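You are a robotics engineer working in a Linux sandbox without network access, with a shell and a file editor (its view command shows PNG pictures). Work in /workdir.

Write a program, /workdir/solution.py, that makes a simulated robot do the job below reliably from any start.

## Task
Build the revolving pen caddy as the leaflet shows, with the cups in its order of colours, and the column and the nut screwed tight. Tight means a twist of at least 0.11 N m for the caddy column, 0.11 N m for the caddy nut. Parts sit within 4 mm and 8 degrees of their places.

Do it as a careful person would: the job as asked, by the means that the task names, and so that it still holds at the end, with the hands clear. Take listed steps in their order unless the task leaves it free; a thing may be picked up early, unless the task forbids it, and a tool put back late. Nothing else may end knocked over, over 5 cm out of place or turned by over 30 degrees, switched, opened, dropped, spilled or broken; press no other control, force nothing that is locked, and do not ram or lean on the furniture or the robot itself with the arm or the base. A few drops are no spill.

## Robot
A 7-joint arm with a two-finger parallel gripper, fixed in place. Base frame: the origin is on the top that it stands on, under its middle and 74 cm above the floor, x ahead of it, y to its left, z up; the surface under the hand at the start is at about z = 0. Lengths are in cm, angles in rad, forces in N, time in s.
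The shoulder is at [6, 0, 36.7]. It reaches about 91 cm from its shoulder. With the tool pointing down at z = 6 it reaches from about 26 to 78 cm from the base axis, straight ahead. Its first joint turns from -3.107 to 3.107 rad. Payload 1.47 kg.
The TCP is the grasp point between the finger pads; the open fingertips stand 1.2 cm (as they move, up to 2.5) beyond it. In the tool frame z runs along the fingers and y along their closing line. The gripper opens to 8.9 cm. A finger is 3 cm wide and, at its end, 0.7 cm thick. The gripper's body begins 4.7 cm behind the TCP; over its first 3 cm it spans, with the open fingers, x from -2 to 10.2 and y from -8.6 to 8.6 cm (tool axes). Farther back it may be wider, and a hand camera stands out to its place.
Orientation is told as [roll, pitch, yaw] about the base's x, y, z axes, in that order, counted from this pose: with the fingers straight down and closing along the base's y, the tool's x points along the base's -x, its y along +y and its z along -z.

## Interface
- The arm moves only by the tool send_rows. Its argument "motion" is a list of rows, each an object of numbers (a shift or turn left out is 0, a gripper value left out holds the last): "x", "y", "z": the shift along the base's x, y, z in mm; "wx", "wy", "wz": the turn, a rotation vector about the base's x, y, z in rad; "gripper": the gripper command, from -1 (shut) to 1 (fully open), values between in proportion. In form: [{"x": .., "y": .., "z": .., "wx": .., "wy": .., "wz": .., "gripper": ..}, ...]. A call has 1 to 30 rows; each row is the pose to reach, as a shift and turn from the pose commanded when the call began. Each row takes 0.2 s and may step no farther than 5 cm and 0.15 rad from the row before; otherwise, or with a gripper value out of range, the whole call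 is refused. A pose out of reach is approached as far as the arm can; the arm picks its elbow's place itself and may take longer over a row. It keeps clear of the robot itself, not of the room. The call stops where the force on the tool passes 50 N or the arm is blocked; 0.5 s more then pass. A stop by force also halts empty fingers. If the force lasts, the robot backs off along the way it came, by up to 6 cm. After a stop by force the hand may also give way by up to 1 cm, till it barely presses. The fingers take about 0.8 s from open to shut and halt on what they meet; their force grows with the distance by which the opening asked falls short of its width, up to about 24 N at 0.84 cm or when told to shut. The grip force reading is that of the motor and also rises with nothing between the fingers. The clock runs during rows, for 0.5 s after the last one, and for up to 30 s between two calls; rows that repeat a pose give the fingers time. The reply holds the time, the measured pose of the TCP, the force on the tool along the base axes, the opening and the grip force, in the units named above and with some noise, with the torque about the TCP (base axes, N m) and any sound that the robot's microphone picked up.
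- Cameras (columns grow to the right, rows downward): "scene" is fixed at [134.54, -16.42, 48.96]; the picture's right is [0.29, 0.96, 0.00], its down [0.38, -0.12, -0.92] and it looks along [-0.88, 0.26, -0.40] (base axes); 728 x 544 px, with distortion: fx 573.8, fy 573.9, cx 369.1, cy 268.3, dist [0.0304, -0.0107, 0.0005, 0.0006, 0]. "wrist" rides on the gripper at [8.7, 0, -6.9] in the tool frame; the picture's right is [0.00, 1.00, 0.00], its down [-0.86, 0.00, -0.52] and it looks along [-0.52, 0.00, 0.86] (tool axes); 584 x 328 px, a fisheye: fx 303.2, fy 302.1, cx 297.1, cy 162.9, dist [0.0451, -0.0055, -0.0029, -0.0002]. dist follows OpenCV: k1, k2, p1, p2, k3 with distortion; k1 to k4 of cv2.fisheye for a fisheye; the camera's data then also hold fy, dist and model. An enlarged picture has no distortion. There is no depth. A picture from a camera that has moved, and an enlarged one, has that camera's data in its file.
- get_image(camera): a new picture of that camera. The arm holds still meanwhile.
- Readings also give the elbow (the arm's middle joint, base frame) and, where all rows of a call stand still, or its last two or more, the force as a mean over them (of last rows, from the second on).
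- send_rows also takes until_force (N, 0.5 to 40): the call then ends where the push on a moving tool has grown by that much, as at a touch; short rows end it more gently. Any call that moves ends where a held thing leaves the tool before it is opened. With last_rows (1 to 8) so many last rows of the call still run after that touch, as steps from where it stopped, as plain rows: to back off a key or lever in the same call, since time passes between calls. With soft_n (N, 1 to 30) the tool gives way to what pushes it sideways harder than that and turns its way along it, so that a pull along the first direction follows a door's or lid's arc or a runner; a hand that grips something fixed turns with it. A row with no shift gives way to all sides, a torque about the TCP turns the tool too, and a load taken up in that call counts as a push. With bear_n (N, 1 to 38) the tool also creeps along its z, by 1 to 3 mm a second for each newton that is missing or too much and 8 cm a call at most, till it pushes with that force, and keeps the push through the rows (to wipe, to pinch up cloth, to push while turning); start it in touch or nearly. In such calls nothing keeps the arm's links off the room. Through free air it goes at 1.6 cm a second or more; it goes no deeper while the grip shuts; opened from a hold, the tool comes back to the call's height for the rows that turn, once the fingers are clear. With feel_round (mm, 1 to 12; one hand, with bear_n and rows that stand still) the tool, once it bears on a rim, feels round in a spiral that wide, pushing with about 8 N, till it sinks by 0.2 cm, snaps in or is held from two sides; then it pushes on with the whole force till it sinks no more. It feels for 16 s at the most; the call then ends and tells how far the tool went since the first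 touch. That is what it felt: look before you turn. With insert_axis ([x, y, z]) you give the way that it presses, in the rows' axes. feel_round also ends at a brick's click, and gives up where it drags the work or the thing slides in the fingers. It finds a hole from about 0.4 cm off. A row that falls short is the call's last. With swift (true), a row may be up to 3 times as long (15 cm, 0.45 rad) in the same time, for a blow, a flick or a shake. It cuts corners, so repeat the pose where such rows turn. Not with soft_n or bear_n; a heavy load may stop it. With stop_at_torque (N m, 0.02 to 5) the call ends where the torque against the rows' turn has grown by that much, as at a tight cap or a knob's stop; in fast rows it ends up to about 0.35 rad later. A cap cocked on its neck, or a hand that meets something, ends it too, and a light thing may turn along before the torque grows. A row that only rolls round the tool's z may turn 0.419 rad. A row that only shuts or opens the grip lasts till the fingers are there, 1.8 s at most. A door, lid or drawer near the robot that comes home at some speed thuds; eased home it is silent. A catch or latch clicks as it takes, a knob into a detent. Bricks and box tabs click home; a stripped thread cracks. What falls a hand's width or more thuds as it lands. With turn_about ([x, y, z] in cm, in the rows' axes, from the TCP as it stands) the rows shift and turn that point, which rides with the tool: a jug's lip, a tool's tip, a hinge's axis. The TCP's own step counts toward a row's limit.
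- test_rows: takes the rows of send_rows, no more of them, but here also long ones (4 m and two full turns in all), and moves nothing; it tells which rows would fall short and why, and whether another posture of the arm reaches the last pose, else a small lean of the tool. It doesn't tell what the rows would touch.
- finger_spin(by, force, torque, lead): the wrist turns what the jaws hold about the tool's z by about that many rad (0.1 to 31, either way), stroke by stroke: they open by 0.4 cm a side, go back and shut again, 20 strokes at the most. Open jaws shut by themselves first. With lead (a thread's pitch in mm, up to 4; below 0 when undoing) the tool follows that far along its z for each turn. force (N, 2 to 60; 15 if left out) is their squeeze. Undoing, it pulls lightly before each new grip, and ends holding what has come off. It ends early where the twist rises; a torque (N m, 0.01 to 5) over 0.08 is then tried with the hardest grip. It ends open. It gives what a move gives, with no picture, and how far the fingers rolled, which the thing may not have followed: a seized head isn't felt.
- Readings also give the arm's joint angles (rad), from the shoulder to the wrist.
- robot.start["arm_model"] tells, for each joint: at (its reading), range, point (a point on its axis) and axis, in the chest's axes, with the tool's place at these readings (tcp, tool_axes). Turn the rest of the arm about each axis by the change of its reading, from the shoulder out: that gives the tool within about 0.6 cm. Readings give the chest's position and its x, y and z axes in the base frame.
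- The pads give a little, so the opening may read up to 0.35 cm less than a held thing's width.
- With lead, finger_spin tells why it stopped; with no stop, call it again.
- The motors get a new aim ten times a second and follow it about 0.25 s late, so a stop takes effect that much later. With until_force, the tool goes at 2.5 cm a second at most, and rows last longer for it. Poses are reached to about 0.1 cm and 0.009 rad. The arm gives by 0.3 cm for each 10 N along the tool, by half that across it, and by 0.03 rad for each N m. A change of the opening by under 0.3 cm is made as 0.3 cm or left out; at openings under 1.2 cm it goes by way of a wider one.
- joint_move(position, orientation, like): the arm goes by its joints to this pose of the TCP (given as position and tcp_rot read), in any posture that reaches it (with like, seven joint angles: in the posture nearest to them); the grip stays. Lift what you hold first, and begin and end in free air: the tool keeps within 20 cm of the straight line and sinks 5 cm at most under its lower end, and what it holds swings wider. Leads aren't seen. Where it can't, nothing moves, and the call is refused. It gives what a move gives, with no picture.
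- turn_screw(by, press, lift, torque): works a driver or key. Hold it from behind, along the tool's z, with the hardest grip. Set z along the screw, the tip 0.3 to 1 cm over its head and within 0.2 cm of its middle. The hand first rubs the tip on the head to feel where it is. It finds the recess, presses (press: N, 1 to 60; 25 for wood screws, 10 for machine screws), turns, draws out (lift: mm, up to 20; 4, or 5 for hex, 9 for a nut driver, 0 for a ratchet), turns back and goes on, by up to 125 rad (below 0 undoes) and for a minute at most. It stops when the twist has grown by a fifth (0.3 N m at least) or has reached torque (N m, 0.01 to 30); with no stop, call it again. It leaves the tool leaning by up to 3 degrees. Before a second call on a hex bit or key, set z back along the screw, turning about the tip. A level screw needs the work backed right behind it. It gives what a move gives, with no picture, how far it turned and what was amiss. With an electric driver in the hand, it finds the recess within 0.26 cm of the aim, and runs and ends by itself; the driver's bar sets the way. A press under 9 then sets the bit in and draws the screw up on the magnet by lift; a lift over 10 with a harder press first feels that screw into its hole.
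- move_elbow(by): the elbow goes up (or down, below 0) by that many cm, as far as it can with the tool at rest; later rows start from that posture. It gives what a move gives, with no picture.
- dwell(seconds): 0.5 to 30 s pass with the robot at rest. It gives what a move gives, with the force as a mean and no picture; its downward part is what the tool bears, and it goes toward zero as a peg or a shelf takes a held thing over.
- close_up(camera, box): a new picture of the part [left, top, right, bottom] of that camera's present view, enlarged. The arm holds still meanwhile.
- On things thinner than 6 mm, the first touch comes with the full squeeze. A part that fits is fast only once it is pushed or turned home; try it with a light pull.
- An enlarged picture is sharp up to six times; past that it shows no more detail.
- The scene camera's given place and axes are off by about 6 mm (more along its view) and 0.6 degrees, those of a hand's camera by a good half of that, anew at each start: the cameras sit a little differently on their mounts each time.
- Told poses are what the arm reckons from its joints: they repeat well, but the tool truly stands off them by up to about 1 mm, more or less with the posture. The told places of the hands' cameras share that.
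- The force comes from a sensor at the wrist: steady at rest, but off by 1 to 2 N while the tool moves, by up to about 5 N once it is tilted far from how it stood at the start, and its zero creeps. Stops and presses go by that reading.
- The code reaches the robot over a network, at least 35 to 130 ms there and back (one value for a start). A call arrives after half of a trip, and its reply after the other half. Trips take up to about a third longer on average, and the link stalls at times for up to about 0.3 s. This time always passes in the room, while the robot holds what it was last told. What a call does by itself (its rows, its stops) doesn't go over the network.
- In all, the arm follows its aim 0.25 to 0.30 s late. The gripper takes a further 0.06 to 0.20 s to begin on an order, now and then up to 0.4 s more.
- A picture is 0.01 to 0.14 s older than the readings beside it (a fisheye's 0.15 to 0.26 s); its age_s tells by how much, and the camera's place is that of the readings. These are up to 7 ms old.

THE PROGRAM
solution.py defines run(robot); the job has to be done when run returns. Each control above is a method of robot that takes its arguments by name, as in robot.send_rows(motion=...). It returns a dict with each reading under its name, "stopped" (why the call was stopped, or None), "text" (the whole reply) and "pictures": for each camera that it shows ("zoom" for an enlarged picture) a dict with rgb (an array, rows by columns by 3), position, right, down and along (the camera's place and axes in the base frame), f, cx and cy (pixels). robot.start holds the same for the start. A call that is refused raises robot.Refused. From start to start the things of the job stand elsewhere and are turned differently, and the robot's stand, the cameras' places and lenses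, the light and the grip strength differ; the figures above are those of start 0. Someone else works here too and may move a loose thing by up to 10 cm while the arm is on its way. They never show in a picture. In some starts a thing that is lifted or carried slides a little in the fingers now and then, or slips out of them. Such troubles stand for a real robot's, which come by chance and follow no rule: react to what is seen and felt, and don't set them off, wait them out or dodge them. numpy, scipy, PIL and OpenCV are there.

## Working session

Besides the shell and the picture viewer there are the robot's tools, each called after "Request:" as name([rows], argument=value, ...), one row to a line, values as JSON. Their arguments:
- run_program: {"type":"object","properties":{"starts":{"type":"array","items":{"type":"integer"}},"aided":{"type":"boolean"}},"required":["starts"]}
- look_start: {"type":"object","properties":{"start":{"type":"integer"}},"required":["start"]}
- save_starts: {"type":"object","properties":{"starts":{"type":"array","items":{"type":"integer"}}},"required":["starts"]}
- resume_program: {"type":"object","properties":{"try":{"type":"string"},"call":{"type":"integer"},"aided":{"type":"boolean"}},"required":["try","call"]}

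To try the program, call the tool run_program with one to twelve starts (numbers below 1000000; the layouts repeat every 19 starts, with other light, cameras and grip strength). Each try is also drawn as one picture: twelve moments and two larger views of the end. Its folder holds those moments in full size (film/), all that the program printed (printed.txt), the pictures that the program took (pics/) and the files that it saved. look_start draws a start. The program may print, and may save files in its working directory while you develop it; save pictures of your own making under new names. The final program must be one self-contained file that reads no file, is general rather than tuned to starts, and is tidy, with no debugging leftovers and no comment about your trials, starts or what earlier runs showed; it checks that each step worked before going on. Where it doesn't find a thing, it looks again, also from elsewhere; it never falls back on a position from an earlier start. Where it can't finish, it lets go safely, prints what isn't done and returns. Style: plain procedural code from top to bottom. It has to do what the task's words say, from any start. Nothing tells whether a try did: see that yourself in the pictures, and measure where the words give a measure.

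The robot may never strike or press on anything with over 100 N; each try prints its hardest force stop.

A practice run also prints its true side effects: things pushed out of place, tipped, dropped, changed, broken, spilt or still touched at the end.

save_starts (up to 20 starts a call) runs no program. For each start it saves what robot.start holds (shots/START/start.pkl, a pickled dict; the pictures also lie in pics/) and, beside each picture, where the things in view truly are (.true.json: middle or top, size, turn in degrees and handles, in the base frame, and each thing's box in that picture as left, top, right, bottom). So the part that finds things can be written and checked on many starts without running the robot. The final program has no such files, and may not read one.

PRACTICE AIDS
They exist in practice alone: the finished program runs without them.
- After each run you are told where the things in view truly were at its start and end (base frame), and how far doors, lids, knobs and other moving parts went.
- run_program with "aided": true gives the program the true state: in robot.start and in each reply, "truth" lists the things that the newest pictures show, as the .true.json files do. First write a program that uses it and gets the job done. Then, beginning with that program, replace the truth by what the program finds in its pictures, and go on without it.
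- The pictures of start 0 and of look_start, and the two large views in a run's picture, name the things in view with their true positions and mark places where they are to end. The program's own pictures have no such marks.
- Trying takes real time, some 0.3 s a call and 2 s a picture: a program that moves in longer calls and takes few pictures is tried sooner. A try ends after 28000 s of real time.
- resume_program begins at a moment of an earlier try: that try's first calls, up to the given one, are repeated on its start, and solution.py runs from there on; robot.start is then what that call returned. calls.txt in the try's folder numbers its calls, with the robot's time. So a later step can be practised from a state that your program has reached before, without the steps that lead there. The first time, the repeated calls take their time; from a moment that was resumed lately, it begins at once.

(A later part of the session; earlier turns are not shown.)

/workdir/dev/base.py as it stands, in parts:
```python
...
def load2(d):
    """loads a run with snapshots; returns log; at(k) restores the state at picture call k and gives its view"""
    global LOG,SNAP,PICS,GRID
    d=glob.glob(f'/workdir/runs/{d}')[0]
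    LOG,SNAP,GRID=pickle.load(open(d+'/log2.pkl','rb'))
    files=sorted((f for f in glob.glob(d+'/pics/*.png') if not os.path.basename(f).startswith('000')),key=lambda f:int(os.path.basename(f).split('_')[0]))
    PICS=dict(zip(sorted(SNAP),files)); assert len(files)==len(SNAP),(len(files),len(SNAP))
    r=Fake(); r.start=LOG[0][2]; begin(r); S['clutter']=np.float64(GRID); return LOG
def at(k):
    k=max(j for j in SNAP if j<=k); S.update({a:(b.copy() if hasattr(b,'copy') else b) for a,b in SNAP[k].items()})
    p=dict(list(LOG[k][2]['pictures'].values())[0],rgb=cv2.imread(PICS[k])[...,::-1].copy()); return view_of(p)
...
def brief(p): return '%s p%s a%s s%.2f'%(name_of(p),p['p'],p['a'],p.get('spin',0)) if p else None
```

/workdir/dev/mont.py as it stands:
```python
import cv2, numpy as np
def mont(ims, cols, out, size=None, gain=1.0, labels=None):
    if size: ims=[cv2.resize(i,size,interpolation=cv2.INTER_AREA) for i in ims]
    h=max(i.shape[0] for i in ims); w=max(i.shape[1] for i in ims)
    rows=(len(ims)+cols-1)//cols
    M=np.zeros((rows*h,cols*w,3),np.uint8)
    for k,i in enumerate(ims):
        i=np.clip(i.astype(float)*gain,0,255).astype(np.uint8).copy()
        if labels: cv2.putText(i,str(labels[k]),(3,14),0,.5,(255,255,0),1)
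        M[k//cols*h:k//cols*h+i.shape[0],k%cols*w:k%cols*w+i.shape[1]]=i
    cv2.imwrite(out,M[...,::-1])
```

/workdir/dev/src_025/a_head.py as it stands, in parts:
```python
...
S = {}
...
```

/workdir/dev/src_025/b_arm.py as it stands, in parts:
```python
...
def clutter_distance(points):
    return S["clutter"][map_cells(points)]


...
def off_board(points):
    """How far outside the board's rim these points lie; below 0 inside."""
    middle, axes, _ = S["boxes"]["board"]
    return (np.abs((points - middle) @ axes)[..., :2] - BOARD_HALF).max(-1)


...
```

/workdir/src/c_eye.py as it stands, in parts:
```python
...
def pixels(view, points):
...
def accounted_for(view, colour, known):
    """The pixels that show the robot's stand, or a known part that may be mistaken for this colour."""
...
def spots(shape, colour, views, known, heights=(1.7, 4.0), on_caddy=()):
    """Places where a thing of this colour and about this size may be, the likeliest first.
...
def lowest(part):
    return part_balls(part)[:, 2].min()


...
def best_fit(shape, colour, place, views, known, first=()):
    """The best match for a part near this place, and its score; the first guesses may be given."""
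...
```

```bash
cd /workdir && cat src/c_eye.py
```

```text
# ---------------------------------------------------------------- pictures

def camera_of(view):
    """The camera's place and its axes as rows, put right by what is known of the hand camera's mount."""
    axes = np.array([view["right"], view["down"], view["along"]])
    return view["position"] + S["mount"][:3] @ axes, Rotation.from_rotvec(S["mount"][3:]).as_matrix().T @ axes


def pixels(view, points):
    place, axes = camera_of(view)
    seen = (points - place) @ axes.T
    off = np.maximum(np.hypot(seen[..., 0], seen[..., 1]), 1e-9)
    angle = np.minimum(np.arctan2(off, seen[..., 2]), 1.4)
    radius = fisheye(view, angle) if view.get("model") == "fisheye" else np.tan(angle)
    return seen[..., :2] * (radius / off)[..., None] * [view["f"], view.get("fy", view["f"])] + [view["cx"], view["cy"]]


def fisheye(view, angle):
    return angle * np.polyval(np.r_[view["dist"][::-1], 1], angle ** 2)


def sample(image, at):
    """The image's values at these pixels; NaN where it shows nothing."""
    flat = at.reshape(-1, 2).astype(np.float32)
    rows = np.resize(flat, (len(flat) // 1024 + 1, 1024, 2))
    values = cv2.remap(image, rows, None, cv2.INTER_LINEAR, borderValue=(np.nan,) * 4)
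    return values.reshape(rows.size // 2, -1)[:len(flat)].reshape(at.shape[:-1] + image.shape[2:])


def covered(view, bodies):
    """The pixels behind which these convex bodies lie, each given by its corners."""
    mask = np.zeros(view["rgb"].shape[:2], np.uint8)
    for corners in bodies:
        outline = np.clip(pixels(view, corners), -5000, 5000).round().astype(np.int32)
        cv2.fillConvexPoly(mask, cv2.convexHull(outline), 1)
    return mask > 0


def corners_of(cylinders, margin):
    ends = np.array([-1, 1])[:, None, None] * UP
    return [c[:3] + ((c[6] + margin) * circle(20) + (c[7] + margin) * ends).reshape(-1, 3) @ frame(c[3:6]).T
            for c in cylinders]


def view_of(picture):
    """A picture of the hand camera with the logarithm of its colours, in which the robot is blanked out."""
    view = dict(picture)
    view["log"] = cv2.GaussianBlur(np.log(picture["rgb"].astype(np.float32) + 12), (0, 0), 0.9)
    hand = [S["p"] + (ball[:3] + ball[3] * CUBE * [1.1, 1.05, 1.25]) @ S["R"].T
            for ball in hand_balls(S["opening"]) if ball[2] > -7.5]
    view["log"][covered(view, hand)] = np.nan
    return view


def plan_grid(half, pitch, height):
    """Points on a level plane, in rows along y and columns along x."""
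    x, y = (np.arange(-h, h + pitch / 2, pitch) for h in half)
    return np.stack(np.meshgrid(x, y, [height]), -1)[:, :, 0]


def mean_of(stack, least=1.0):
    """The mean along the first axis of the values that aren't NaN, counting at least so many."""
    stack = np.array(stack)
    return np.nansum(stack, 0) / np.maximum(np.sum(~np.isnan(stack), 0), least)


# ---------------------------------------------------------------- the board

def board_rim():
    """Points round the board in its own frame, and the directions that lead off it."""
    points, outward = [], []
    for axis, side in itertools.product((0, 1), (-1, 1)):
        along = np.arange(1 - BOARD_HALF[1 - axis], BOARD_HALF[1 - axis], 1.5)
        across = side * np.eye(3)[axis]
        points.append(BOARD_HALF[axis] * across + along[:, None] * np.eye(3)[1 - axis] + BOARD_TOP * UP)
        outward.append(np.tile(across, (len(along), 1)))
    return np.vstack(points), np.vstack(outward)


def find_board(views):
    """The board, roughly: the dark oblong of its size on the light table."""
    grid = plan_grid((70, 90), 1.0, 0.6) + [30, 0, 0]
    plans = [sample(view["log"].mean(2), pixels(view, grid)) for view in views]
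    slope = mean_of([np.clip(np.gradient(plan), -0.15, 0.15) for plan in plans]).astype(np.float32)
    slope = [cv2.GaussianBlur(s, (0, 0), 0.8) for s in slope[::-1]]
    points, outward = board_rim()
    best = (-np.inf,)
    for yaw in np.radians(np.arange(0, 180, 2.0)):
        axes = turn(UP, yaw)
        cells = np.round(points @ axes.T).astype(int) + 40
        score = 0
        for k in (0, 1):
            kernel = np.zeros((81, 81), np.float32)
            np.add.at(kernel, (cells[:, 1], cells[:, 0]), outward @ axes[k])
            score = score + cv2.filter2D(slope[k], -1, kernel, borderType=cv2.BORDER_CONSTANT)
        if score.max() > best[0]:
            best = score.max(), grid.reshape(-1, 3)[score.argmax()] * [1, 1, 0], yaw
    return dict(shape="board", p=best[1], a=UP, spin=best[2])


def board_tiles():
    """The corners of small oblongs that cover the board, all but its very rim."""
    middle, axes, _ = S["boxes"]["board"]
    half = (BOARD_HALF - 0.7) / [8, 4]
    return [middle + np.c_[half * (CUBE[::2, :2] + (x, y)), np.full(4, BOARD_TOP)] @ axes.T
            for x in range(-7, 8, 2) for y in range(-3, 4, 2)]


def board_colour(view):
    """The board's colour in this picture, or in the last one that showed enough of it."""
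    middle, axes, _ = S["boxes"]["board"]
    points = middle + plan_grid(BOARD_HALF - 1, 1.0, BOARD_TOP).reshape(-1, 3) @ axes.T
    colours = sample(view["log"], pixels(view, points))
    shown = ~np.isnan(colours[:, 0])
    colours = colours[shown][thickness(cylinders_of(S["parts"] + S["built"]), camera_of(view)[0], points[shown]) == 0]
    if len(colours) > 25:
        S["board colour"] = np.median(colours, 0)
    return S.get("board colour")


def colour_map(view, colour):
    """How surely each pixel has this colour, from 0 to 1."""
    if view.get("colour") != colour:
        if "board colour" not in view:
            view["board colour"] = board_colour(view)
        tint = view["log"] - view["board colour"]
        light, tint = tint.mean(2), tint @ np.complex64(np.exp(2j * np.pi * np.arange(3) / 3))
        grey = np.clip((0.3 - np.abs(tint)) / 0.1, 0, 1)
        if colour in ("white", "steel"):
            share = grey * (light - 0.12) / 0.3
        elif colour == "dark":
            share = grey * (4 * np.minimum((tint * np.exp(1j)).real, 0.05) - light - 0.17) / 0.3
        else:
            hue, tolerance, least = COLOURS[colour]
            miss = np.abs(np.angle(tint * np.exp(-1j * np.radians(hue)), True))
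            share = np.clip((np.abs(tint) - least) / (0.15 + least / 2), 0, 1) * np.clip(3 - 3 * miss / tolerance, 0, 1)
        view["colour"], view["colour map"] = colour, np.clip(share, 0, 1).astype(np.float32)
    return view["colour map"]


# ---------------------------------------------------------------- fitting parts to pictures

def thickness(cylinders, eye, points, beyond=0.0):
    """How much material lies on the rays from the eye to the points, and so far beyond them."""
    length = np.linalg.norm(points - eye, axis=-1, keepdims=True)
    rays, start, axis = (points - eye) / length, eye - cylinders[:, :3], cylinders[:, 3:6]
    climb, level = rays @ axis.T + 1e-9, np.sum(start * axis, 1)
    start = start - level[:, None] * axis
    a, b = np.maximum(1 - climb ** 2, 1e-9), rays @ start.T
    root = np.sqrt(np.maximum(b * b - a * (np.sum(start * start, 1) - cylinders[:, 6] ** 2), 0))
    middle, half = -level / climb, cylinders[:, 7] / np.abs(climb)
    enter = np.maximum(np.maximum((-b - root) / a, middle - half), 0)
    leave = np.minimum(np.minimum((-b + root) / a, middle + half), length + beyond)
    return np.maximum(leave - enter, 0) @ np.sign(cylinders[:, 6])


def edges_of(part, eye, others):
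    """The part's edge points that the eye sees, and the directions across the edges, away from the material."""
    own, axes, axis = cylinders_of([part], True), axes_of(part), part["a"]
    if part["shape"] == "board":
        points, outward = (v @ axes.T for v in board_rim())
        tangents = np.cross(UP, outward)
        return part["p"] + points, unit(np.cross(part["p"] + points - eye, tangents)), tangents
    edges = []
    for middle, radius, half, drawn in zip(own[:, :3], own[:, 6], own[:, 7], SHAPES[part["shape"]]):
        spokes = circle(int(14 + 9 * abs(radius))) @ axes.T
        around, out = spokes @ np.cross(axis, np.eye(3)), np.sign(radius) * spokes
        for end, bevel in zip((-1, 1), drawn[5:]):
            corner = middle + radius * out + end * half * axis
            for cut in [end * axis, out][:1 + (bevel > 0)]:
                edges.append(np.hstack([corner - bevel * cut, around, out + end * axis, np.full((len(out), 1), bevel)]))
        toward = eye - middle - axis * (axis @ (eye - middle))
        if 0 < radius < np.linalg.norm(toward) and half > 0.45:
            line = middle + np.linspace(0.25 - half, half - 0.25, int(3 + 4 * half))[:, None] * axis
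            for side in (-1, 1):
                spoke = turn(axis, side * np.arccos(radius / np.linalg.norm(toward))) @ unit(toward)
                edges.append(np.hstack([line + radius * spoke, np.tile(np.r_[axis, spoke, 0], (len(line), 1))]))
    edges = np.vstack(edges)
    edges = edges[thickness(np.vstack([own, others]), eye, edges[:, :3]) < 0.06 + 1.45 * edges[:, 9]]
    points, tangents, outward = edges[:, :3], edges[:, 3:6], edges[:, 6:9]
    across = unit(np.cross(points - eye, tangents))
    return points, across * np.where(np.sum(across * outward, 1) < 0, -1, 1)[:, None], tangents


def match(view, image, points, across, tangents, reach):
    """For each edge point: how far across it the image has an edge, how clear that is, and the pixel size.

    An image of one layer tells where a colour is, and counts only edges that lead out of it."""
    at = pixels(view, points)
    step = (pixels(view, points + 0.01 * across) - at) / 0.01
    side = unit(pixels(view, points + 0.01 * tangents) - at)
    pixel = 1 / np.linalg.norm(step, axis=1)
    pitch = np.maximum(pixel, reach / 20)
    count = int(np.clip(reach / np.median(pitch), 2, 20))
    line = at[:, None] + (np.arange(-count - 2, count + 3) * pitch[:, None])[..., None] * step[:, None]
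    profile = sum(sample(image, line + shift * side[:, None]) for shift in (-1.5, 0, 1.5)) / 3
    change = profile[:, 2:] - profile[:, :-2]
    strength = np.linalg.norm(change, axis=2) if image.ndim == 3 else np.maximum(-0.5 * change, 0)
    shown = ~np.isnan(strength[:, count:count + 3]).any(1)
    before, peak, after = (np.nan_to_num(strength[:, k:2 * count + 1 + k]) for k in range(3))
    clear = np.where((peak >= before) & (peak > after), peak ** 2 / (peak ** 2 + 0.01), 0)
    if image.ndim == 2:
        clear *= peak > 0.5 * peak.max(1, keepdims=True)
    index = np.arange(-count, count + 1)
    best = np.arange(len(at)), np.argmax(clear * np.exp(-(index / count) ** 2), 1)
    finer = (after - before)[best] / np.maximum(2 * (2 * peak - before - after)[best], 1e-6)
    return (index[best[1]] + np.clip(finer, -0.5, 0.5)) * pitch, np.where(shown, clear[best], np.nan), pixel


def observe(part, view, reach, by_colour, others):
    """Matches a part's edges in one picture; by colour, only those of its outline."""
    eye = camera_of(view)[0]
    points, across, tangents = edges_of(part, eye, others)
    keep = ~np.isnan(sample(view["log"], pixels(view, points))[:, 0])
    if by_colour:
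        keep &= thickness(cylinders_of([part]), eye, points + 0.12 * across, 50.0) == 0
    if keep.sum() < 8:
        return None
    points, across, tangents = points[keep], across[keep], tangents[keep]
    image = colour_map(view, part["colour"]) if by_colour else view["log"]
    offset, clear, pixel = match(view, image, points, across, tangents, reach)
    keep = ~np.isnan(clear)
    return [v[keep] for v in (points, across, offset, clear, pixel)] if keep.sum() >= 8 else None


def fit(parts, views, reaches, by_colour=False, slack=FREE, axes=np.eye(3), others=(), mount=False):
    """Moves parts till their edges lie on those in the pictures; with mount, the hand camera moves too.

    All parts shift as one.  slack tells how far they may shift along these axes and turn about them."""
    parts = list(parts)
    stiffness = np.r_[slack[:3], np.tile(slack[3:], len(parts)), np.repeat([0.4, 0.008], 3)] ** -2.0
    gone = np.r_[np.zeros(3 + 3 * len(parts)), S["mount"] * mount]
    for reach in reaches:
        rows, offsets, weights, spreads = [], [], [], []
        for (k, part), view in itertools.product(enumerate(parts), views):
            seen = observe(part, view, reach, by_colour, cylinders_of([*others, *parts[:k], *parts[k + 1:]], True))
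            if seen:
                points, across, offset, clear, pixel = seen
                eye, camera = camera_of(view)
                rows.append(np.zeros((len(points), len(gone))))
                rows[-1][:, :3] = across @ axes
                rows[-1][:, 3 * k + 3:3 * k + 6] = np.cross(points - middle_of(part), across) @ axes
                rows[-1][:, -6:] = -np.c_[across @ camera.T, np.cross(points - eye, across) @ camera.T] * mount
                offsets.append(offset)
                weights.append(clear * min(1.0, 60 / len(points)))
                spreads.append(np.sqrt((0.5 * pixel) ** 2 + (0.12 * reach) ** 2 + 0.012 ** 2))
        if not rows:
            break
        J, offset, weight, spread = np.vstack(rows), *map(np.concatenate, (offsets, weights, spreads))
        step = np.zeros(len(gone))
        for tolerance in (8.0, 4.0, 2.0, 1.5, 1.5):
            trust = weight / spread ** 2 / (1 + ((offset - J @ step) / (tolerance * spread)) ** 2) ** 1.5
            step = np.linalg.solve((J.T * trust) @ J + np.diag(stiffness), (J.T * trust) @ offset - stiffness * gone)
        gone += step
        parts = [moved(part, axes @ step[:3], axes @ spin) for part, spin in zip(parts, step[3:].reshape(-1, 3))]
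        if mount:
            S["mount"] = gone[-6:].copy()
    return parts


def support(part, views, by_colour=False, others=(), loose=0.05):
    """The share of the part's edge points that the pictures bear out, and how many were in sight."""
    found = [observe(part, view, 0.1 + loose, by_colour, cylinders_of(others, True)) for view in views]
    borne = [clear * np.exp(-(offset / np.hypot(1.3 * pixel, loose + 0.07 * by_colour)) ** 2)
             for _, _, offset, clear, pixel in filter(None, found)]
    borne = np.concatenate(borne + [[]])
    return borne.sum() / max(len(borne), 20), len(borne)


# ---------------------------------------------------------------- other things on the table

def rays_of(view, at):
    """The directions in which the hand camera sees these pixels."""
    off = (at - [view["cx"], view["cy"]]) / [view["f"], view["fy"]]
    angles = np.linspace(0, 1.3, 200)
    angle = np.interp(np.linalg.norm(off, axis=1), fisheye(view, angles), angles)
    return np.c_[unit(off) * np.sin(angle)[:, None], np.cos(angle)] @ camera_of(view)[1]


def raised_marks(views):
    """The places of the marks above the table that two pictures have in common."""
    finder, marks, places = cv2.SIFT_create(1500, contrastThreshold=0.02), [], [np.zeros((0, 3))]
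    for view in views:
        grey = cv2.normalize(cv2.cvtColor(view["rgb"], cv2.COLOR_RGB2GRAY), None, 0, 255, cv2.NORM_MINMAX)
        spots, looks = finder.detectAndCompute(grey, np.uint8(~np.isnan(view["log"][..., 0])))
        if len(spots) > 10:
            marks.append((camera_of(view)[0], rays_of(view, cv2.KeyPoint_convert(spots)), unit(np.sqrt(looks))))
    for (eye, rays, looks), (other_eye, other_rays, other_looks) in itertools.combinations(marks, 2):
        base, cosine = other_eye - eye, rays @ other_rays.T
        far = ((rays @ base)[:, None] - cosine * (other_rays @ base)) / np.maximum(1 - cosine ** 2, 1e-6)
        height = eye[2] + far * rays[:, 2:]
        meet = (np.abs(unit(np.cross(rays, base)) @ other_rays.T) < 0.025) & (cosine < 0.98)
        likeness = np.where(meet & (far > 10) & (height < 34), looks @ other_looks.T, 0)
        second, first = np.sort(likeness, 1)[:, -2:].T
        best = likeness.argmax(1)
        sure = (first > 0.87) & (1 - first < 0.7 * (1 - second)) & (likeness.argmax(0)[best] == np.arange(len(best)))
        places.append((eye + rays * far[np.arange(len(best)), best][:, None])[sure])
    places = np.vstack(places)
    return places[places[:, 2] > 2.5]


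def map_clutter(views):
    """Maps what stands beside the board.  Whatever may rise behind it counts as taken, too."""
    marks = raised_marks(views)
    marks = marks[(off_board(marks) > 1) & (box_distance(marks * [1, 1, 0] + 8 * UP, S["boxes"]["stand"]) > 2.5)]
    for cylinder in cylinders_of(S["parts"]):
        marks = marks[cylinder_distance(marks, cylinder) > 3]
    marks = marks[np.sum(np.linalg.norm(marks[:, None] - marks, axis=2) < 3.5, 1) > 5]
    free = np.ones(MAP_CELLS, bool)
    for mark in marks[off_board(marks) > 0.4 * marks[:, 2]]:
        for behind in range(0, 20, 2):
            x, y, z = map_cells(mark + behind * (off_board_direction(mark) + 1.4 * UP))
            free[x, y, :min(z, 27) + 1] = False
    if not free.all():
        S["clutter"] = distance_transform_edt(free) - 1.5


# ---------------------------------------------------------------- finding parts

def accounted_for(view, colour, known):
    """The pixels that show the robot's stand, or a known part that may be mistaken for this colour."""
    middle, _, half = S["boxes"]["stand"]
    mask = covered(view, [middle + (half + 0.5) * CUBE])
    pieces = [(cylinder, part["colour"] in (colour, *COLOURS) or colour == "steel")
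              for part in known for cylinder in cylinders_of([part])]
    pieces.sort(key=lambda piece: piece[0][2] + piece[0][7])
    for alike, layer in itertools.groupby(pieces, key=lambda piece: piece[1]):
        mask[covered(view, corners_of([cylinder for cylinder, _ in layer], 0.35 if alike else -0.2))] = alike
    return mask


def plate_under(places, known):
    """The level of the highest deck or foot that lies under each place, or 0."""
    level = np.zeros(places.shape[:-1])
    for part in known:
        if part["shape"] in (*SEATS, "foot"):
            top = part["p"][2] + SHAPES[part["shape"]][0][4]
            over = np.linalg.norm((places - part["p"])[..., :2], axis=-1) < radius_of(part) - 0.5
            level = np.maximum(level, top * (over & (places[..., 2] > top)))
    return level


def spots(shape, colour, views, known, heights=(1.7, 4.0), on_caddy=()):
    """Places where a thing of this colour and about this size may be, the likeliest first.

    It is sought at some heights everywhere, at others only over the caddy.  Steel shows only against the board."""
    blank = np.float32(np.nan)
    maps = [np.where(accounted_for(view, colour, known), blank, colour_map(view, colour)) for view in views]
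    middle, axes, _ = S["boxes"]["board"]
    if colour == "steel":
        maps = [m * covered(view, board_tiles()) for m, view in zip(maps, views)]
    inner, outer = SPOT_SIZES[shape]
    apart = np.linalg.norm(plan_grid((outer + 2, outer + 2), 0.5, 0), axis=2)
    core, halo = np.float32(apart <= inner), np.float32(np.abs(apart - outer - 1) <= 1)
    found = []
    for height in (*heights, *on_caddy):
        grid = middle + plan_grid(BOARD_HALF + 24, 0.5, height) @ axes.T
        for view in views:
            if height not in view:
                view[height] = pixels(view, grid).astype(np.float32)
        plan = np.float32(mean_of([sample(m, view[height]) for m, view in zip(maps, views)], min(2, len(views))))
        score = cv2.filter2D(plan, -1, core / core.sum() - halo / halo.sum()) - 0.004 * height
        peaks = (score == cv2.dilate(score, core.astype(np.uint8))) & (score > 0.15)
        if height in on_caddy:
            peaks &= plate_under(grid, known) > 0
        found += zip(score[peaks], grid[peaks])
    places = []
    for _, place in sorted(found, key=lambda f: -f[0]):
        new = all(np.linalg.norm((place - other) * [1, 1, 0.45]) > inner + 1 for other in places)
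        if new and clutter_distance(place) > 0:
            places.append(place)
    return places


def lowest(part):
    return part_balls(part)[:, 2].min()


def guesses(shape, colour, place, known):
    """The ways in which a part may rest at this place."""
    sides = circle(12) if shape == "column" else circle(8)[:8 if shape == "nut" else 4]
    axes = [UP] if shape == "foot" or shape in SEATS else [UP, *sides] + [-UP] * (shape == "nut")
    if abs(off_board(place)) < 2.5:
        axes.append(unit(UP + 0.45 * off_board_direction(place)))
    parts = [dict(shape=shape, colour=colour, p=place, a=axis) for axis in axes]
    parts = [dict(part, p=2 * place - middle_of(part) + shift * part["a"]) for part in parts
             for shift in ((-1, 1, 3) if shape == "column" and part["a"] is not UP else (0,))]
    floor = max(BOARD_TOP * np.clip(0.5 - off_board(place) / 3, 0, 1), plate_under(place, known))
    if place[2] < floor + 4.5:
        parts = [dict(part, p=part["p"] + (floor - lowest(part)) * UP) for part in parts]
    return parts


def best_spin(deck, views, others=()):
    """The deck turned so that its seats lie on those in the pictures, and no farther than they call for."""
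    half = np.pi / SEATS[deck["shape"]][0]
    turned = {angle: dict(deck, spin=deck.get("spin", 0.0) + angle) for angle in [0, *np.arange(-half, half, 0.05)]}
    return turned[max(turned, key=lambda a: support(turned[a], views, others=others, loose=0.15)[0] + 0.02 * (a == 0))]


def sharpness(view, place):
    """Pixels per cm at this place."""
    return view["f"] / np.linalg.norm(view["position"] - place)


def open_end(part, views):
    """How surely the top of a cup or pot is its open end, which is much darker within than on its rim."""
    outer, inner = (abs(cylinder[2]) for cylinder in SHAPES[part["shape"]])
    radii = np.array([(outer + inner) / 2, 0.35 * inner, 0.6 * inner, 0.75 * inner])
    rings, evidence = radii[:, None, None] * (circle(24) @ axes_of(part).T), 0.0
    for view, end in itertools.product(views, (-1, 1)):
        middle = middle_of(part) + end * part["a"] * height_of(part) / 2
        light = sample(view["log"], pixels(view, middle + rings)).mean(2)
        sharp = min(1, sharpness(view, middle) / 30) ** 2
        darker = np.median(light[0]) - np.percentile(light[1:], 15) - 0.1 - 0.38 * sharp
        facing = np.clip(3 * end * unit(view["position"] - middle) @ part["a"] - 0.4, 0, 1)
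        evidence += end * facing * sharp * np.nan_to_num(np.clip(darker, -0.2, 0.3))
    return evidence


def score_of(part, views, others):
    """How well the pictures bear a part out, from 0 to 1; a mere glimpse counts for less."""
    share = 0.2 if part["colour"] in ("dark", "steel") else 0.4
    by_colour = support(part, views, True, others)[0] if part["colour"] != "steel" else 0.5
    by_edges, count = support(part, views, False, others)
    return (share * by_colour + (1 - share) * by_edges) * min(1.0, count / 50)


def is_sunk(part, others):
    """Whether a part would reach into the table, or through a deck or the foot."""
    points = part_balls(part)[:, :3]
    return np.any(points[:, 2] < plate_under(points * [1, 1, 0] + points[:, 2].max() * UP, others) - 0.7)


def settle(part, views, others, by_colour=True):
    """The part fitted from a rough pose, and its score.  Only sharp pictures can tilt or lift it much."""
    sharp = max(sharpness(view, part["p"]) for view in views) > 15
    rough, fine = (STANDING,) * 2 if part["shape"] == "foot" else (RESTING, FREE if sharp else RESTING)
    if lowest(part) > 1.5:
        rough = fine = FREE
    by_colour &= part["colour"] != "steel"
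    part, = fit([part], views, (1.6, 1.2, 0.8, 0.6)[not by_colour:], by_colour, rough, others=others)
    part, = fit([part], views, (0.6, 0.5, 0.4, 0.3), by_colour, fine, others=others)
    if part["shape"] in SEATS:
        part = best_spin(part, views, others)
    part, = fit([part], views, (0.3, 0.2), False, fine, others=others)
    if part["shape"] in ("cup", "pot") and open_end(part, views) + 0.03 * part["a"][2] < 0:
        part = flipped(part)
    if part["shape"] in ("ring", "collar") and part["a"][2] < 0:
        part = flipped(part)
    part, = fit([part], views, (0.15, 0.1), False, fine, others=others)
    twin = any(other["shape"] == part["shape"] and np.linalg.norm(middle_of(other) - middle_of(part)) < radius_of(part)
               for other in others)
    return part, score_of(part, views, others) * (not twin and not is_sunk(part, others))


def best_fit(shape, colour, place, views, known, first=()):
    """The best match for a part near this place, and its score; the first guesses may be given."""
    views = [view for view in views if not np.isnan(sample(view["log"], pixels(view, place + 1.5 * circle(4)))).all()]
    views = sorted(views, key=lambda view: -sharpness(view, place))[:4]
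    others = [other for other in known if np.linalg.norm(other["p"] - place) < 22]
    best = None, 0.0
    rounds = [(first, False), (first, True), (None, True), (None, False), (None, False)]
    for starts, by_colour in rounds[:3 if colour == "steel" else 5]:
        if views and best[1] < 0.58:
            starts = guesses(shape, colour, place, others) if starts is None else starts
            best = max([best] + [settle(start, views, others, by_colour) for start in starts], key=lambda b: b[1])
            place = (place + middle_of(best[0])) / 2 if best[0] else place
    return best


def find(shape, colour, views, known):
    """Matches for a part in these pictures with their scores, the best first."""
    if shape == "column":
        places = spots(shape, colour, views, known, [2.0])[:2]
        places += [place - 2 * UP for place in spots("shoulder", colour, views, known, [8.4])[:2]]
    else:
        heights, low = (1.7, 4.0, 7.0, 11.0, 17.0), 3 if shape == "cup" else 2
        places = spots(shape, colour, views, known, heights[:low], heights[low:])[:6]
    found = []
    for place in places:
        part, score = best_fit(shape, colour, place, views, known)
        if part:
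            found.append((part, score - 0.01 * max(0, off_board(place) - 5)))
            if found[-1][1] > 0.58:
                break
    return sorted(found, key=lambda f: -f[1])
```

```bash
cd /workdir && diff dev/src_025/c_eye.py src/c_eye.py; diff dev/src_025/d_look.py src/d_look.py; diff dev/src_025/a_head.py src/a_head.py; diff dev/src_025/b_arm.py src/b_arm.py
```

```text
322c322,345
< def spots(shape, colour, views, known, heights=(1.7, 4.0, 7.0, 11.0, 17.0)):
---
> def accounted_for(view, colour, known):
>     """The pixels that show the robot's stand, or a known part that may be mistaken for this colour."""
>     middle, _, half = S["boxes"]["stand"]
>     mask = covered(view, [middle + (half + 0.5) * CUBE])
>     pieces = [(cylinder, part["colour"] in (colour, *COLOURS) or colour == "steel")
>               for part in known for cylinder in cylinders_of([part])]
>     pieces.sort(key=lambda piece: piece[0][2] + piece[0][7])
>     for alike, layer in itertools.groupby(pieces, key=lambda piece: piece[1]):
>         mask[covered(view, corners_of([cylinder for cylinder, _ in layer], 0.35 if alike else -0.2))] = alike
>     return mask
> 
> 
> def plate_under(places, known):
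>     """The level of the highest deck or foot that lies under each place, or 0."""
>     level = np.zeros(places.shape[:-1])
>     for part in known:
>         if part["shape"] in (*SEATS, "foot"):
>             top = part["p"][2] + SHAPES[part["shape"]][0][4]
>             over = np.linalg.norm((places - part["p"])[..., :2], axis=-1) < radius_of(part) - 0.5
>             level = np.maximum(level, top * (over & (places[..., 2] > top)))
>     return level
> 
> 
> def spots(shape, colour, views, known, heights=(1.7, 4.0), on_caddy=()):
325,330c348,351
<     Steel shows only against the board."""
<     middle, axes, half = S["boxes"]["stand"]
<     alike = [part for part in known if part["colour"] in (colour, *COLOURS) or colour == "steel"]
<     hidden = corners_of(cylinders_of(alike), 0.35) + [middle + (half + 0.5) * CUBE]
<     maps = [np.where(covered(view, hidden), np.float32(np.nan), colour_map(view, colour)) for view in views]
<     middle, axes, half = S["boxes"]["board"]
---
>     It is sought at some heights everywhere, at others only over the caddy.  Steel shows only against the board."""
>     blank = np.float32(np.nan)
>     maps = [np.where(accounted_for(view, colour, known), blank, colour_map(view, colour)) for view in views]
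>     middle, axes, _ = S["boxes"]["board"]
337c358
<     for height in heights[:5 if S["built"] else 2]:
---
>     for height in (*heights, *on_caddy):
344a366,367
>         if height in on_caddy:
>             peaks &= plate_under(grid, known) > 0
348c371,372
<         if clutter_distance(place) > 0 and all(np.linalg.norm((place - other)[:2]) > inner + 1 for other in places):
---
>         new = all(np.linalg.norm((place - other) * [1, 1, 0.45]) > inner + 1 for other in places)
>         if new and clutter_distance(place) > 0:
357c381
< def guesses(shape, colour, place):
---
> def guesses(shape, colour, place, known):
366,367c390,391
<     if place[2] < 5:
<         floor = BOARD_TOP * np.clip(0.5 - off_board(place) / 3, 0, 1)
---
>     floor = max(BOARD_TOP * np.clip(0.5 - off_board(place) / 3, 0, 1), plate_under(place, known))
>     if place[2] < floor + 4.5:
400c424
<     """How well the pictures bear a part out, from 0 to 1."""
---
>     """How well the pictures bear a part out, from 0 to 1; a mere glimpse counts for less."""
403c427,434
<     return share * by_colour + (1 - share) * support(part, views, False, others)[0]
---
>     by_edges, count = support(part, views, False, others)
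>     return (share * by_colour + (1 - share) * by_edges) * min(1.0, count / 50)
> 
> 
> def is_sunk(part, others):
>     """Whether a part would reach into the table, or through a deck or the foot."""
>     points = part_balls(part)[:, :3]
>     return np.any(points[:, 2] < plate_under(points * [1, 1, 0] + points[:, 2].max() * UP, others) - 0.7)
425c456
<     return part, score_of(part, views, others) * (lowest(part) > -0.7 and not twin)
---
>     return part, score_of(part, views, others) * (not twin and not is_sunk(part, others))
437c468
<             starts = guesses(shape, colour, place) if starts is None else starts
---
>             starts = guesses(shape, colour, place, others) if starts is None else starts
449c480,481
<         places = spots(shape, colour, views, known)[:4]
---
>         heights, low = (1.7, 4.0, 7.0, 11.0, 17.0), 3 if shape == "cup" else 2
>         places = spots(shape, colour, views, known, heights[:low], heights[low:])[:6]
48a49,50
>     lines = target + sights[:, None] * np.arange(3, 15)[:, None]
>     cost += 6 * (box_distance(lines, S["boxes"]["stand"]).min(1) < 0.5)
```

```bash
cd /workdir && cat > dev/t29.py <<'EOF'
exec(open('/workdir/dev/base.py').read())
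for run, last, true in (('029_start149',72,[54.8,5.3,1.9]),('029_start152',59,[64.2,-9.6,1.9]),('029_start154',69,[49.4,21.7,1.9])):
    load2(run); true=np.array(true)
    ks=[k for k in sorted(SNAP) if k<=last and LOG[k][0]=='get_image']
    views=[at(k) for k in ks]; at(last)
    known=S['parts']+S['built']
    print(run, ks, 'off_board',off_board(true),'clutter',clutter_distance(true))
    pl=spots('pot','teal',views,known,(1.7,4.0),(7.0,11.,17.))
    print(' spots',[p.round(1) for p in pl[:6]])
    part,score=best_fit('pot','teal',true,views,known)
    print(' best',brief(part),score, part and lowest(part))
    ims=[]
    for v in views:
        u=pixels(v,true)
        if 20<u[0]<564 and 20<u[1]<308:
            im=np.clip(v['rgb']*1.5,0,255).astype(np.uint8).copy(); m=accounted_for(v,'teal',known)
            im[m]=im[m]//2+np.uint8([100,0,0])
            x,y=int(u[0]),int(u[1]); im=cv2.copyMakeBorder(im,50,50,50,50,0)[y:y+100,x:x+100]
            ims.append(cv2.resize(im,None,fx=2.5,fy=2.5))
    ims=(ims+[np.zeros_like(ims[0])]*6)[:6]
    globals().setdefault('rows',[]).append(np.hstack(ims))
cv2.imwrite('/workdir/dev/a.png',np.vstack(rows)[...,::-1])
EOF
timeout 500 python dev/t29.py
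```

```text
029_start149 [5, 8, 11, 14, 17, 20, 23, 50, 53, 56, 59, 62, 65, 69, 72] off_board 2.0600675463503606 clutter -1.5
 spots []
 best pot p[54.41  5.25  0.28] a[ 0.38 -0.03  0.92] s-0.08 0.5088015473552459 -0.3259792263616428
029_start152 [5, 8, 11, 14, 17, 20, 23, 38, 41, 44, 47, 50, 53, 56, 59] off_board 1.7723270302891478 clutter -1.5
 spots []
 best pot p[64.27 -8.98  0.3 ] a[ 0.   -0.43  0.9 ] s0.01 0.696117298268932 -0.3779459569740816
029_start154 [5, 8, 11, 14, 17, 20, 23, 47, 50, 53, 56, 59, 62, 65, 69] off_board 1.5980984769345348 clutter -1.5
 spots []
 best pot p[48.72 21.47  0.69] a[ 0.47 -0.03  0.88] s-0.06 0.5309388729622626 -0.06038392191761277
```

View /workdir/dev/a.png

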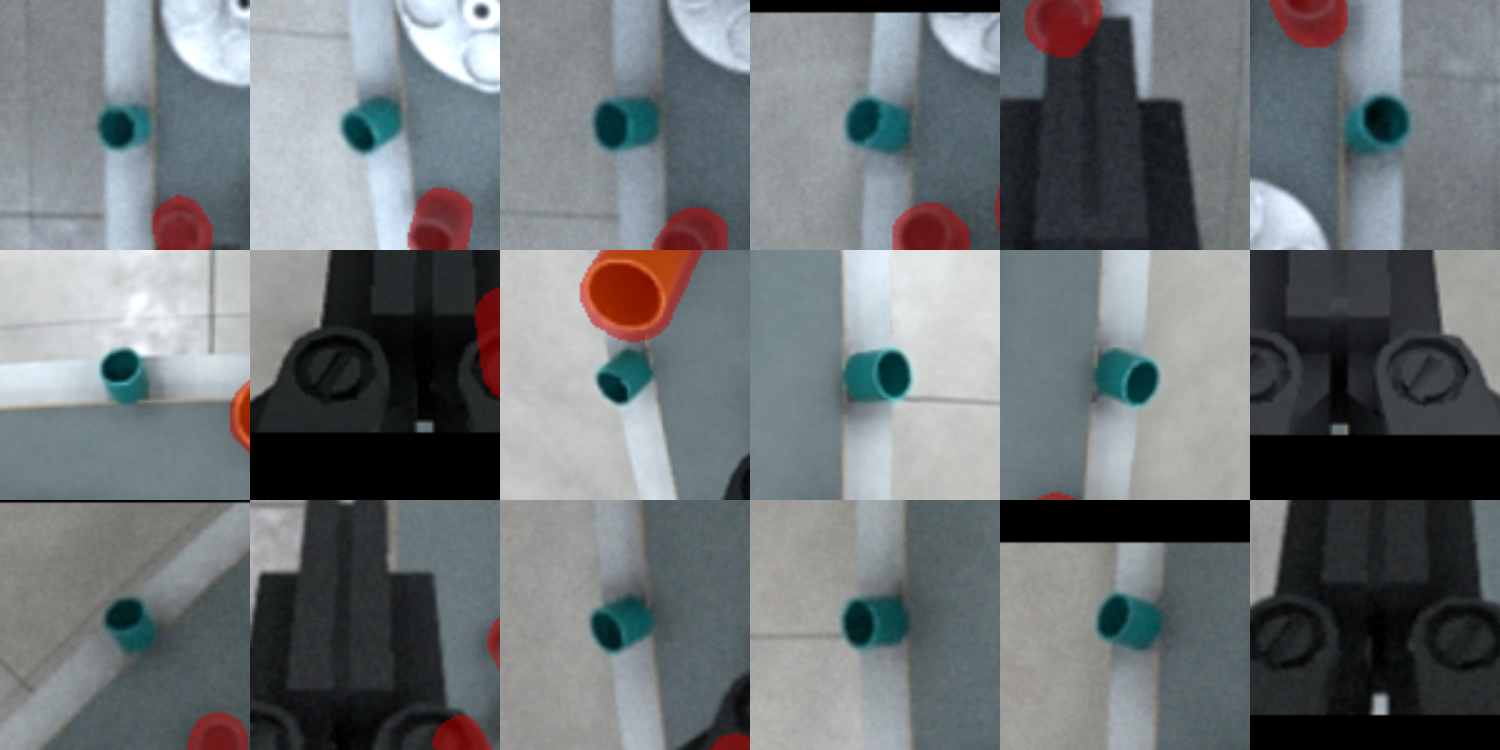

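```bash
cd /workdir && cat src/b_arm.py | sed -n 1,200p; cat dev/t16.py; cat dev/sub.py; ls runs | sed 's/_start.*//' | sort | uniq -c | tr '\n' ' '; df -h /workdir | tail -1
```

```text
# ---------------------------------------------------------------- geometry

def unit(v):
    return v / np.maximum(np.linalg.norm(v, axis=-1, keepdims=True), 1e-9)


def turn(axis, angle):
    """Rotation matrices about one axis, one for each angle."""
    k = np.array([[0, -axis[2], axis[1]], [axis[2], 0, -axis[0]], [-axis[1], axis[0], 0]])
    angle = np.asarray(angle, float)[..., None, None]
    return np.eye(3) + np.sin(angle) * k + (1 - np.cos(angle)) * (k @ k)


def angle_between(a, b):
    return np.degrees(np.arccos(np.clip(np.sum(unit(a) * unit(b), -1), -1, 1)))


def swing(start, end):
    """The smallest rotation that takes one direction to another."""
    axis = np.cross(start, end)
    if np.linalg.norm(axis) < 1e-6:
        return np.eye(3) if start @ end > 0 else TOOL_DOWN
    return turn(unit(axis), np.radians(angle_between(start, end)))


def frame(axis):
    return swing(UP, axis)


def turn_between(R, other):
    return np.degrees(Rotation.from_matrix(other @ R.T).magnitude())


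def circle(count):
    angle = np.arange(count) * 2 * np.pi / count
    return np.c_[np.cos(angle), np.sin(angle), np.zeros(count)]


def axes_of(part):
    return frame(part["a"]) @ turn(UP, part.get("spin", 0.0))


def posed(part, p, axes):
    level = frame(axes[:, 2]).T @ axes[:, 0]
    return dict(part, p=p, a=axes[:, 2], spin=np.arctan2(level[1], level[0]))


def height_of(part):
    return max(cylinder[4] for cylinder in SHAPES[part["shape"]])


def radius_of(part):
    return max(cylinder[2] for cylinder in SHAPES[part["shape"]])


def middle_of(part):
    return part["p"] + part["a"] * height_of(part) / 2


def moved(part, shift, spin):
    """The part shifted, and turned about its middle."""
    axes = Rotation.from_rotvec(spin).as_matrix() @ axes_of(part)
    return posed(part, middle_of(part) + shift - axes[:, 2] * height_of(part) / 2, axes)


def flipped(part):
    return dict(part, p=2 * middle_of(part) - part["p"], a=-part["a"])


def in_room(held):
    """Where a part is, given its pose in the tool frame."""
    return posed(held, S["p"] + S["R"] @ held["p"], S["R"] @ axes_of(held))


def in_tool(part):
    return posed(part, (part["p"] - S["p"]) @ S["R"], S["R"].T @ axes_of(part))


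def name_of(part):
    return (part["colour"] + " ") * (part["shape"] == "cup") + part["shape"]


# ---------------------------------------------------------------- kinematics

def load_arm(start):
    model, chest = start["arm_model"], np.array(start["chest position"])
    S["zero"], S["range"] = np.array(model["at"]), np.array(model["range"])
    S["pivots"], S["axes"] = np.array(model["point"]) + chest, unit(np.array(model["axis"]))
    S["tcp"] = np.array(model["tcp"]) + chest
    S["tool"] = Rotation.from_matrix(np.array(model["tool_axes"]).T).as_matrix()


def forward(q):
    """The tool's place and axes, and each joint's pivot and axis, for rows of joint angles."""
    q = np.atleast_2d(q)
    R, shift = np.tile(np.eye(3), (len(q), 1, 1)), np.zeros((len(q), 3))
    pivots, axes = [], []
    for i in range(7):
        pivots.append(R @ S["pivots"][i] + shift)
        axes.append(R @ S["axes"][i])
        R = R @ turn(S["axes"][i], q[:, i] - S["zero"][i])
        shift = pivots[-1] - R @ S["pivots"][i]
    return R @ S["tcp"] + shift, R @ S["tool"], np.stack(pivots, 1), np.stack(axes, 1)


def postures(p, R, q=None):
    """Joint angles with the elbow on top for these poses, and which of them are usable."""
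    p, R = np.atleast_2d(p), R.reshape(-1, 3, 3)
    if q is None:
        wrist = p - 24.7 * R[:, :, 2] - S["pivots"][0]
        q = np.tile([0.0, 0.0, 0.0, 1.9, 0.0, 1.2, 0.0], (len(p), 1))
        q[:, 0] = np.arctan2(wrist[:, 1], wrist[:, 0])
        now = forward(q)[1]
        q[:, 6] = np.arctan2(np.sum(R[:, :, 0] * now[:, :, 1], 1), np.sum(R[:, :, 0] * now[:, :, 0], 1))
    q = np.array(q)
    for _ in range(30):
        at, now, pivots, axes = forward(q)
        miss = np.c_[p - at, 25 * Rotation.from_matrix(R @ now.transpose(0, 2, 1)).as_rotvec()]
        if np.abs(miss).max() < 0.02:
            break
        Jt = np.concatenate([np.cross(axes, at[:, None] - pivots), 25 * axes], 2)
        eased = Jt * np.array([1, 1, 0.05, 1, 1, 1, 1])[:, None]
        step = (eased @ np.linalg.solve(Jt.transpose(0, 2, 1) @ eased + 2 * np.eye(6), miss[..., None]))[..., 0]
        q += step / np.maximum(1, np.abs(step).max(1) / 0.4)[:, None]
        q[:, 3] = np.clip(q[:, 3], 0.55, 3.2)
    q[:, 6] = (q[:, 6] + np.pi) % (2 * np.pi) - np.pi
    usable = np.all((q > S["range"][:, 0] + 0.07) & (q < S["range"][:, 1] - 0.07), 1)
    usable &= (np.abs(miss).max(1) < 0.1) & (q[:, 3] > 0.68) & (np.abs(q[:, 4]) < 2.0)
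    return q, usable & (np.abs(q[:, 2]) < 0.5) & (np.abs(q[:, 0]) < 2.3) & (q[:, 1] > S["lean back"])


# ---------------------------------------------------------------- room to move

def fingertip(opening):
    """How far the fingertips stand beyond the TCP."""
    return 5.5 * np.sqrt(1 - ((opening / 2 - 0.95) / 5.5) ** 2) - 3.04


@functools.lru_cache(maxsize=64)
def hand_balls(opening):
    """The hand as rows of x, y, z, radius and the gap to keep, in the tool frame."""
    half, tip = opening / 2, fingertip(opening)
    elbow = np.array([np.interp(opening, [0, 4, 8.9], v) for v in ([4.5, 6.3, 8.0], [-4.6, -5.2, -7.2])])
    side = [(x, half + 0.35, tip - z, 0.35, 0.12)
            for x in (-1.15, -0.38, 0.38, 1.15) for z in (0.35, 1.1, 1.9, 2.8, 3.65)]
    side += [(x, half + 0.95, tip - z, 0.42, 0.2) for x in (-0.4, 0.4) for z in (1.25, 2.1, 3.0, 3.9)]
    side += [(x, half + 1.05, tip - 4.7, 0.75, 0.3) for x in (-0.8, 0.8)]
    side += [(0, half + 2.4, tip - 6.0, 1.0, 0.3), (0, *elbow, 1.0, 0.4),
             (0, (elbow[0] + 5) / 2, elbow[1] - 1, 1.0, 0.4)]
    side += [(x, y, -5.9, 1.2, 0.4) for x in (-1.1, 1.1) for y in (0.8, 2.4, 3.9)]
    side += [(x, y, -8.5, 2.0, 0.5) for x in (-0.8, 0.8) for y in (1.1, 3.2)]
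    side += [(x, 2.2, -12.0, 3.0, 0.5) for x in (-0.5, 0.5)]
    side += [(-4.4, 0.7, z, 1.45, 0.4) for z in (-8.8, -10.8)] + [(0, 4.4, -16.6, 1.3, 0.5)]
    middle = [(0, 0, -16.0, 4.4, 0.6), (0, 0, -20.0, 4.6, 0.8), (0, 0, -24.5, 5.0, 0.8),
              (9.4, 0, -8.8, 2.2, 0.5), (7.0, 0, -10.3, 1.0, 0.5), (5.0, 0, -11.8, 1.0, 0.5)]
    return np.vstack([side, np.array(side) * [1, -1, 1, 1, 1], middle])


def part_balls(part):
    """Points on the outline of a part, in the form of hand_balls."""
    points = [radius * circle(int(8 + 3 * radius)) + height * UP
              for x, y, radius, low, high, _, _ in SHAPES[part["shape"]] if radius > 0 and x == y == 0
              for height in np.linspace(low, high, 2 + int((high - low) / 2.5))]
    points = part["p"] + np.vstack(points) @ frame(part["a"]).T
    return np.c_[points, np.zeros(len(points)), np.full(len(points), 0.1)]


def cylinders_of(parts, holes=False):
    """Rows of middle, axis, radius and half length of the cylinders that these parts are made of."""
    rows = [np.zeros((0, 8))]
    for part in parts:
        x, y, radius, low, high, _, _ = np.array(SHAPES[part["shape"]]).T
        middles = part["p"] + np.c_[x, y, (low + high) / 2] @ axes_of(part).T
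        rows.append(np.c_[middles, np.tile(part["a"], (len(x), 1)), radius, (high - low) / 2][(radius > 0) | holes])
    return np.vstack(rows)


def cylinder_distance(points, cylinder):
    offset = points - cylinder[:3]
    along = offset @ cylinder[3:6]
    out = np.sqrt(np.maximum(np.sum(offset * offset, -1) - along ** 2, 0)) - cylinder[6]
    along = np.abs(along) - cylinder[7]
    return np.hypot(np.maximum(out, 0), np.maximum(along, 0)) + np.minimum(np.maximum(out, along), 0)


def box_distance(points, box):
    middle, axes, half = box
    out = np.abs((points - middle) @ axes) - half
    return np.linalg.norm(np.maximum(out, 0), axis=-1) + np.minimum(out.max(-1), 0)


def map_cells(points):
    return tuple(np.moveaxis(np.clip((points - MAP_CORNER + 0.5).astype(int), 0, MAP_CELLS - 1), -1, 0))


def clutter_distance(points):
    return S["clutter"][map_cells(points)]


exec(open('dev/base.py').read())
KIT=[('cup',c) for c in CUP_ORDER]+[('ring','blue')]+[('pot','teal')]*4+[('large deck','white'),('small deck','white'),('collar','brass'),('nut','dark')]
for s in map(int,sys.argv[1:]):
    V,G,T=load_views(f'009_start{s}'); fit_board(V,True); P=true_parts(T); t=time.time()
    m0=S['mount'].copy()
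    foot,sc=find('foot','dark',V,[])[0]; Z=G['caddy foot'][1]
    foot,=fit([foot],Z,(.8,.6,.4,.3,.2,.12,.1),slack=STANDING,mount=True); m1=S['mount'].copy()
    S['parts']=[foot]; print(s,'foot',round(sc,2),foot['p']-[p for p in P if p['shape']=='foot'][0]['p'])
    for sh,col in KIT:
        part,score=(find(sh,col,V,S['parts'])+[(None,0)])[0]
        if part is None: print(sh,col,'NONE',end=';'); continue
        S['parts'].append(part)
        q=min([p for p in P if (p['shape'],p['colour'])==(sh,col)],key=lambda p:np.linalg.norm(p['c']-middle_of(part)))
        e=np.linalg.norm(middle_of(part)-q['c']); ti=angle_between(part['a'],UP)
        bad=e>.6 or abs(ti-q['tilt'])>12
        print(' %s %.2f'%(sh[:3]+col[0],score)+(' e%.1f t%.0f/%.0f <<<'%(e,ti,q['tilt']) if bad else ''),end=';')
    print('\n   close:',end='')
    for k,(t,vs) in G.items():
        if t.get('tilt',0)<3: continue
        q=true_parts([t])[0]; part,score=best_fit(q['shape'],q['colour'],q['c']+[.6,-.5,-.3],vs[:2],[p for p in S['parts'] if np.linalg.norm(middle_of(p)-q['c'])>2.5])
        if part is None: print(k,'NONE'); continue
        e=np.linalg.norm(middle_of(part)-q['c']); ti=angle_between(part['a'],UP)
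        print(' %s %.2f e%.2f t%.0f/%.0f%s'%(q['shape'],score,e,ti,q['tilt'],' <<<' if e>.3 or abs(ti-q['tilt'])>4 else ''),end=';')
    print()
def sub(p,pairs):
    s=open(p).read()
    for a,b in pairs:
        if isinstance(a,tuple): a=s[s.index(a[0]):s.index(a[1]) if a[1] else None]
        assert s.count(a)==1,(p,a[:60],s.count(a))
        s=s.replace(a,b)
    open(p,'w').write(s)
      1 002       1 003       1 004       4 005       1 006       1 007      12 008      12 009       2 010      10 011      12 012      12 013      10 014       1 015      11 016      10 017      11 023      11 024      11 025       1 026       1 027      10 028      11 029 /dev/vda        252G  9.2G   72G  12% /
```

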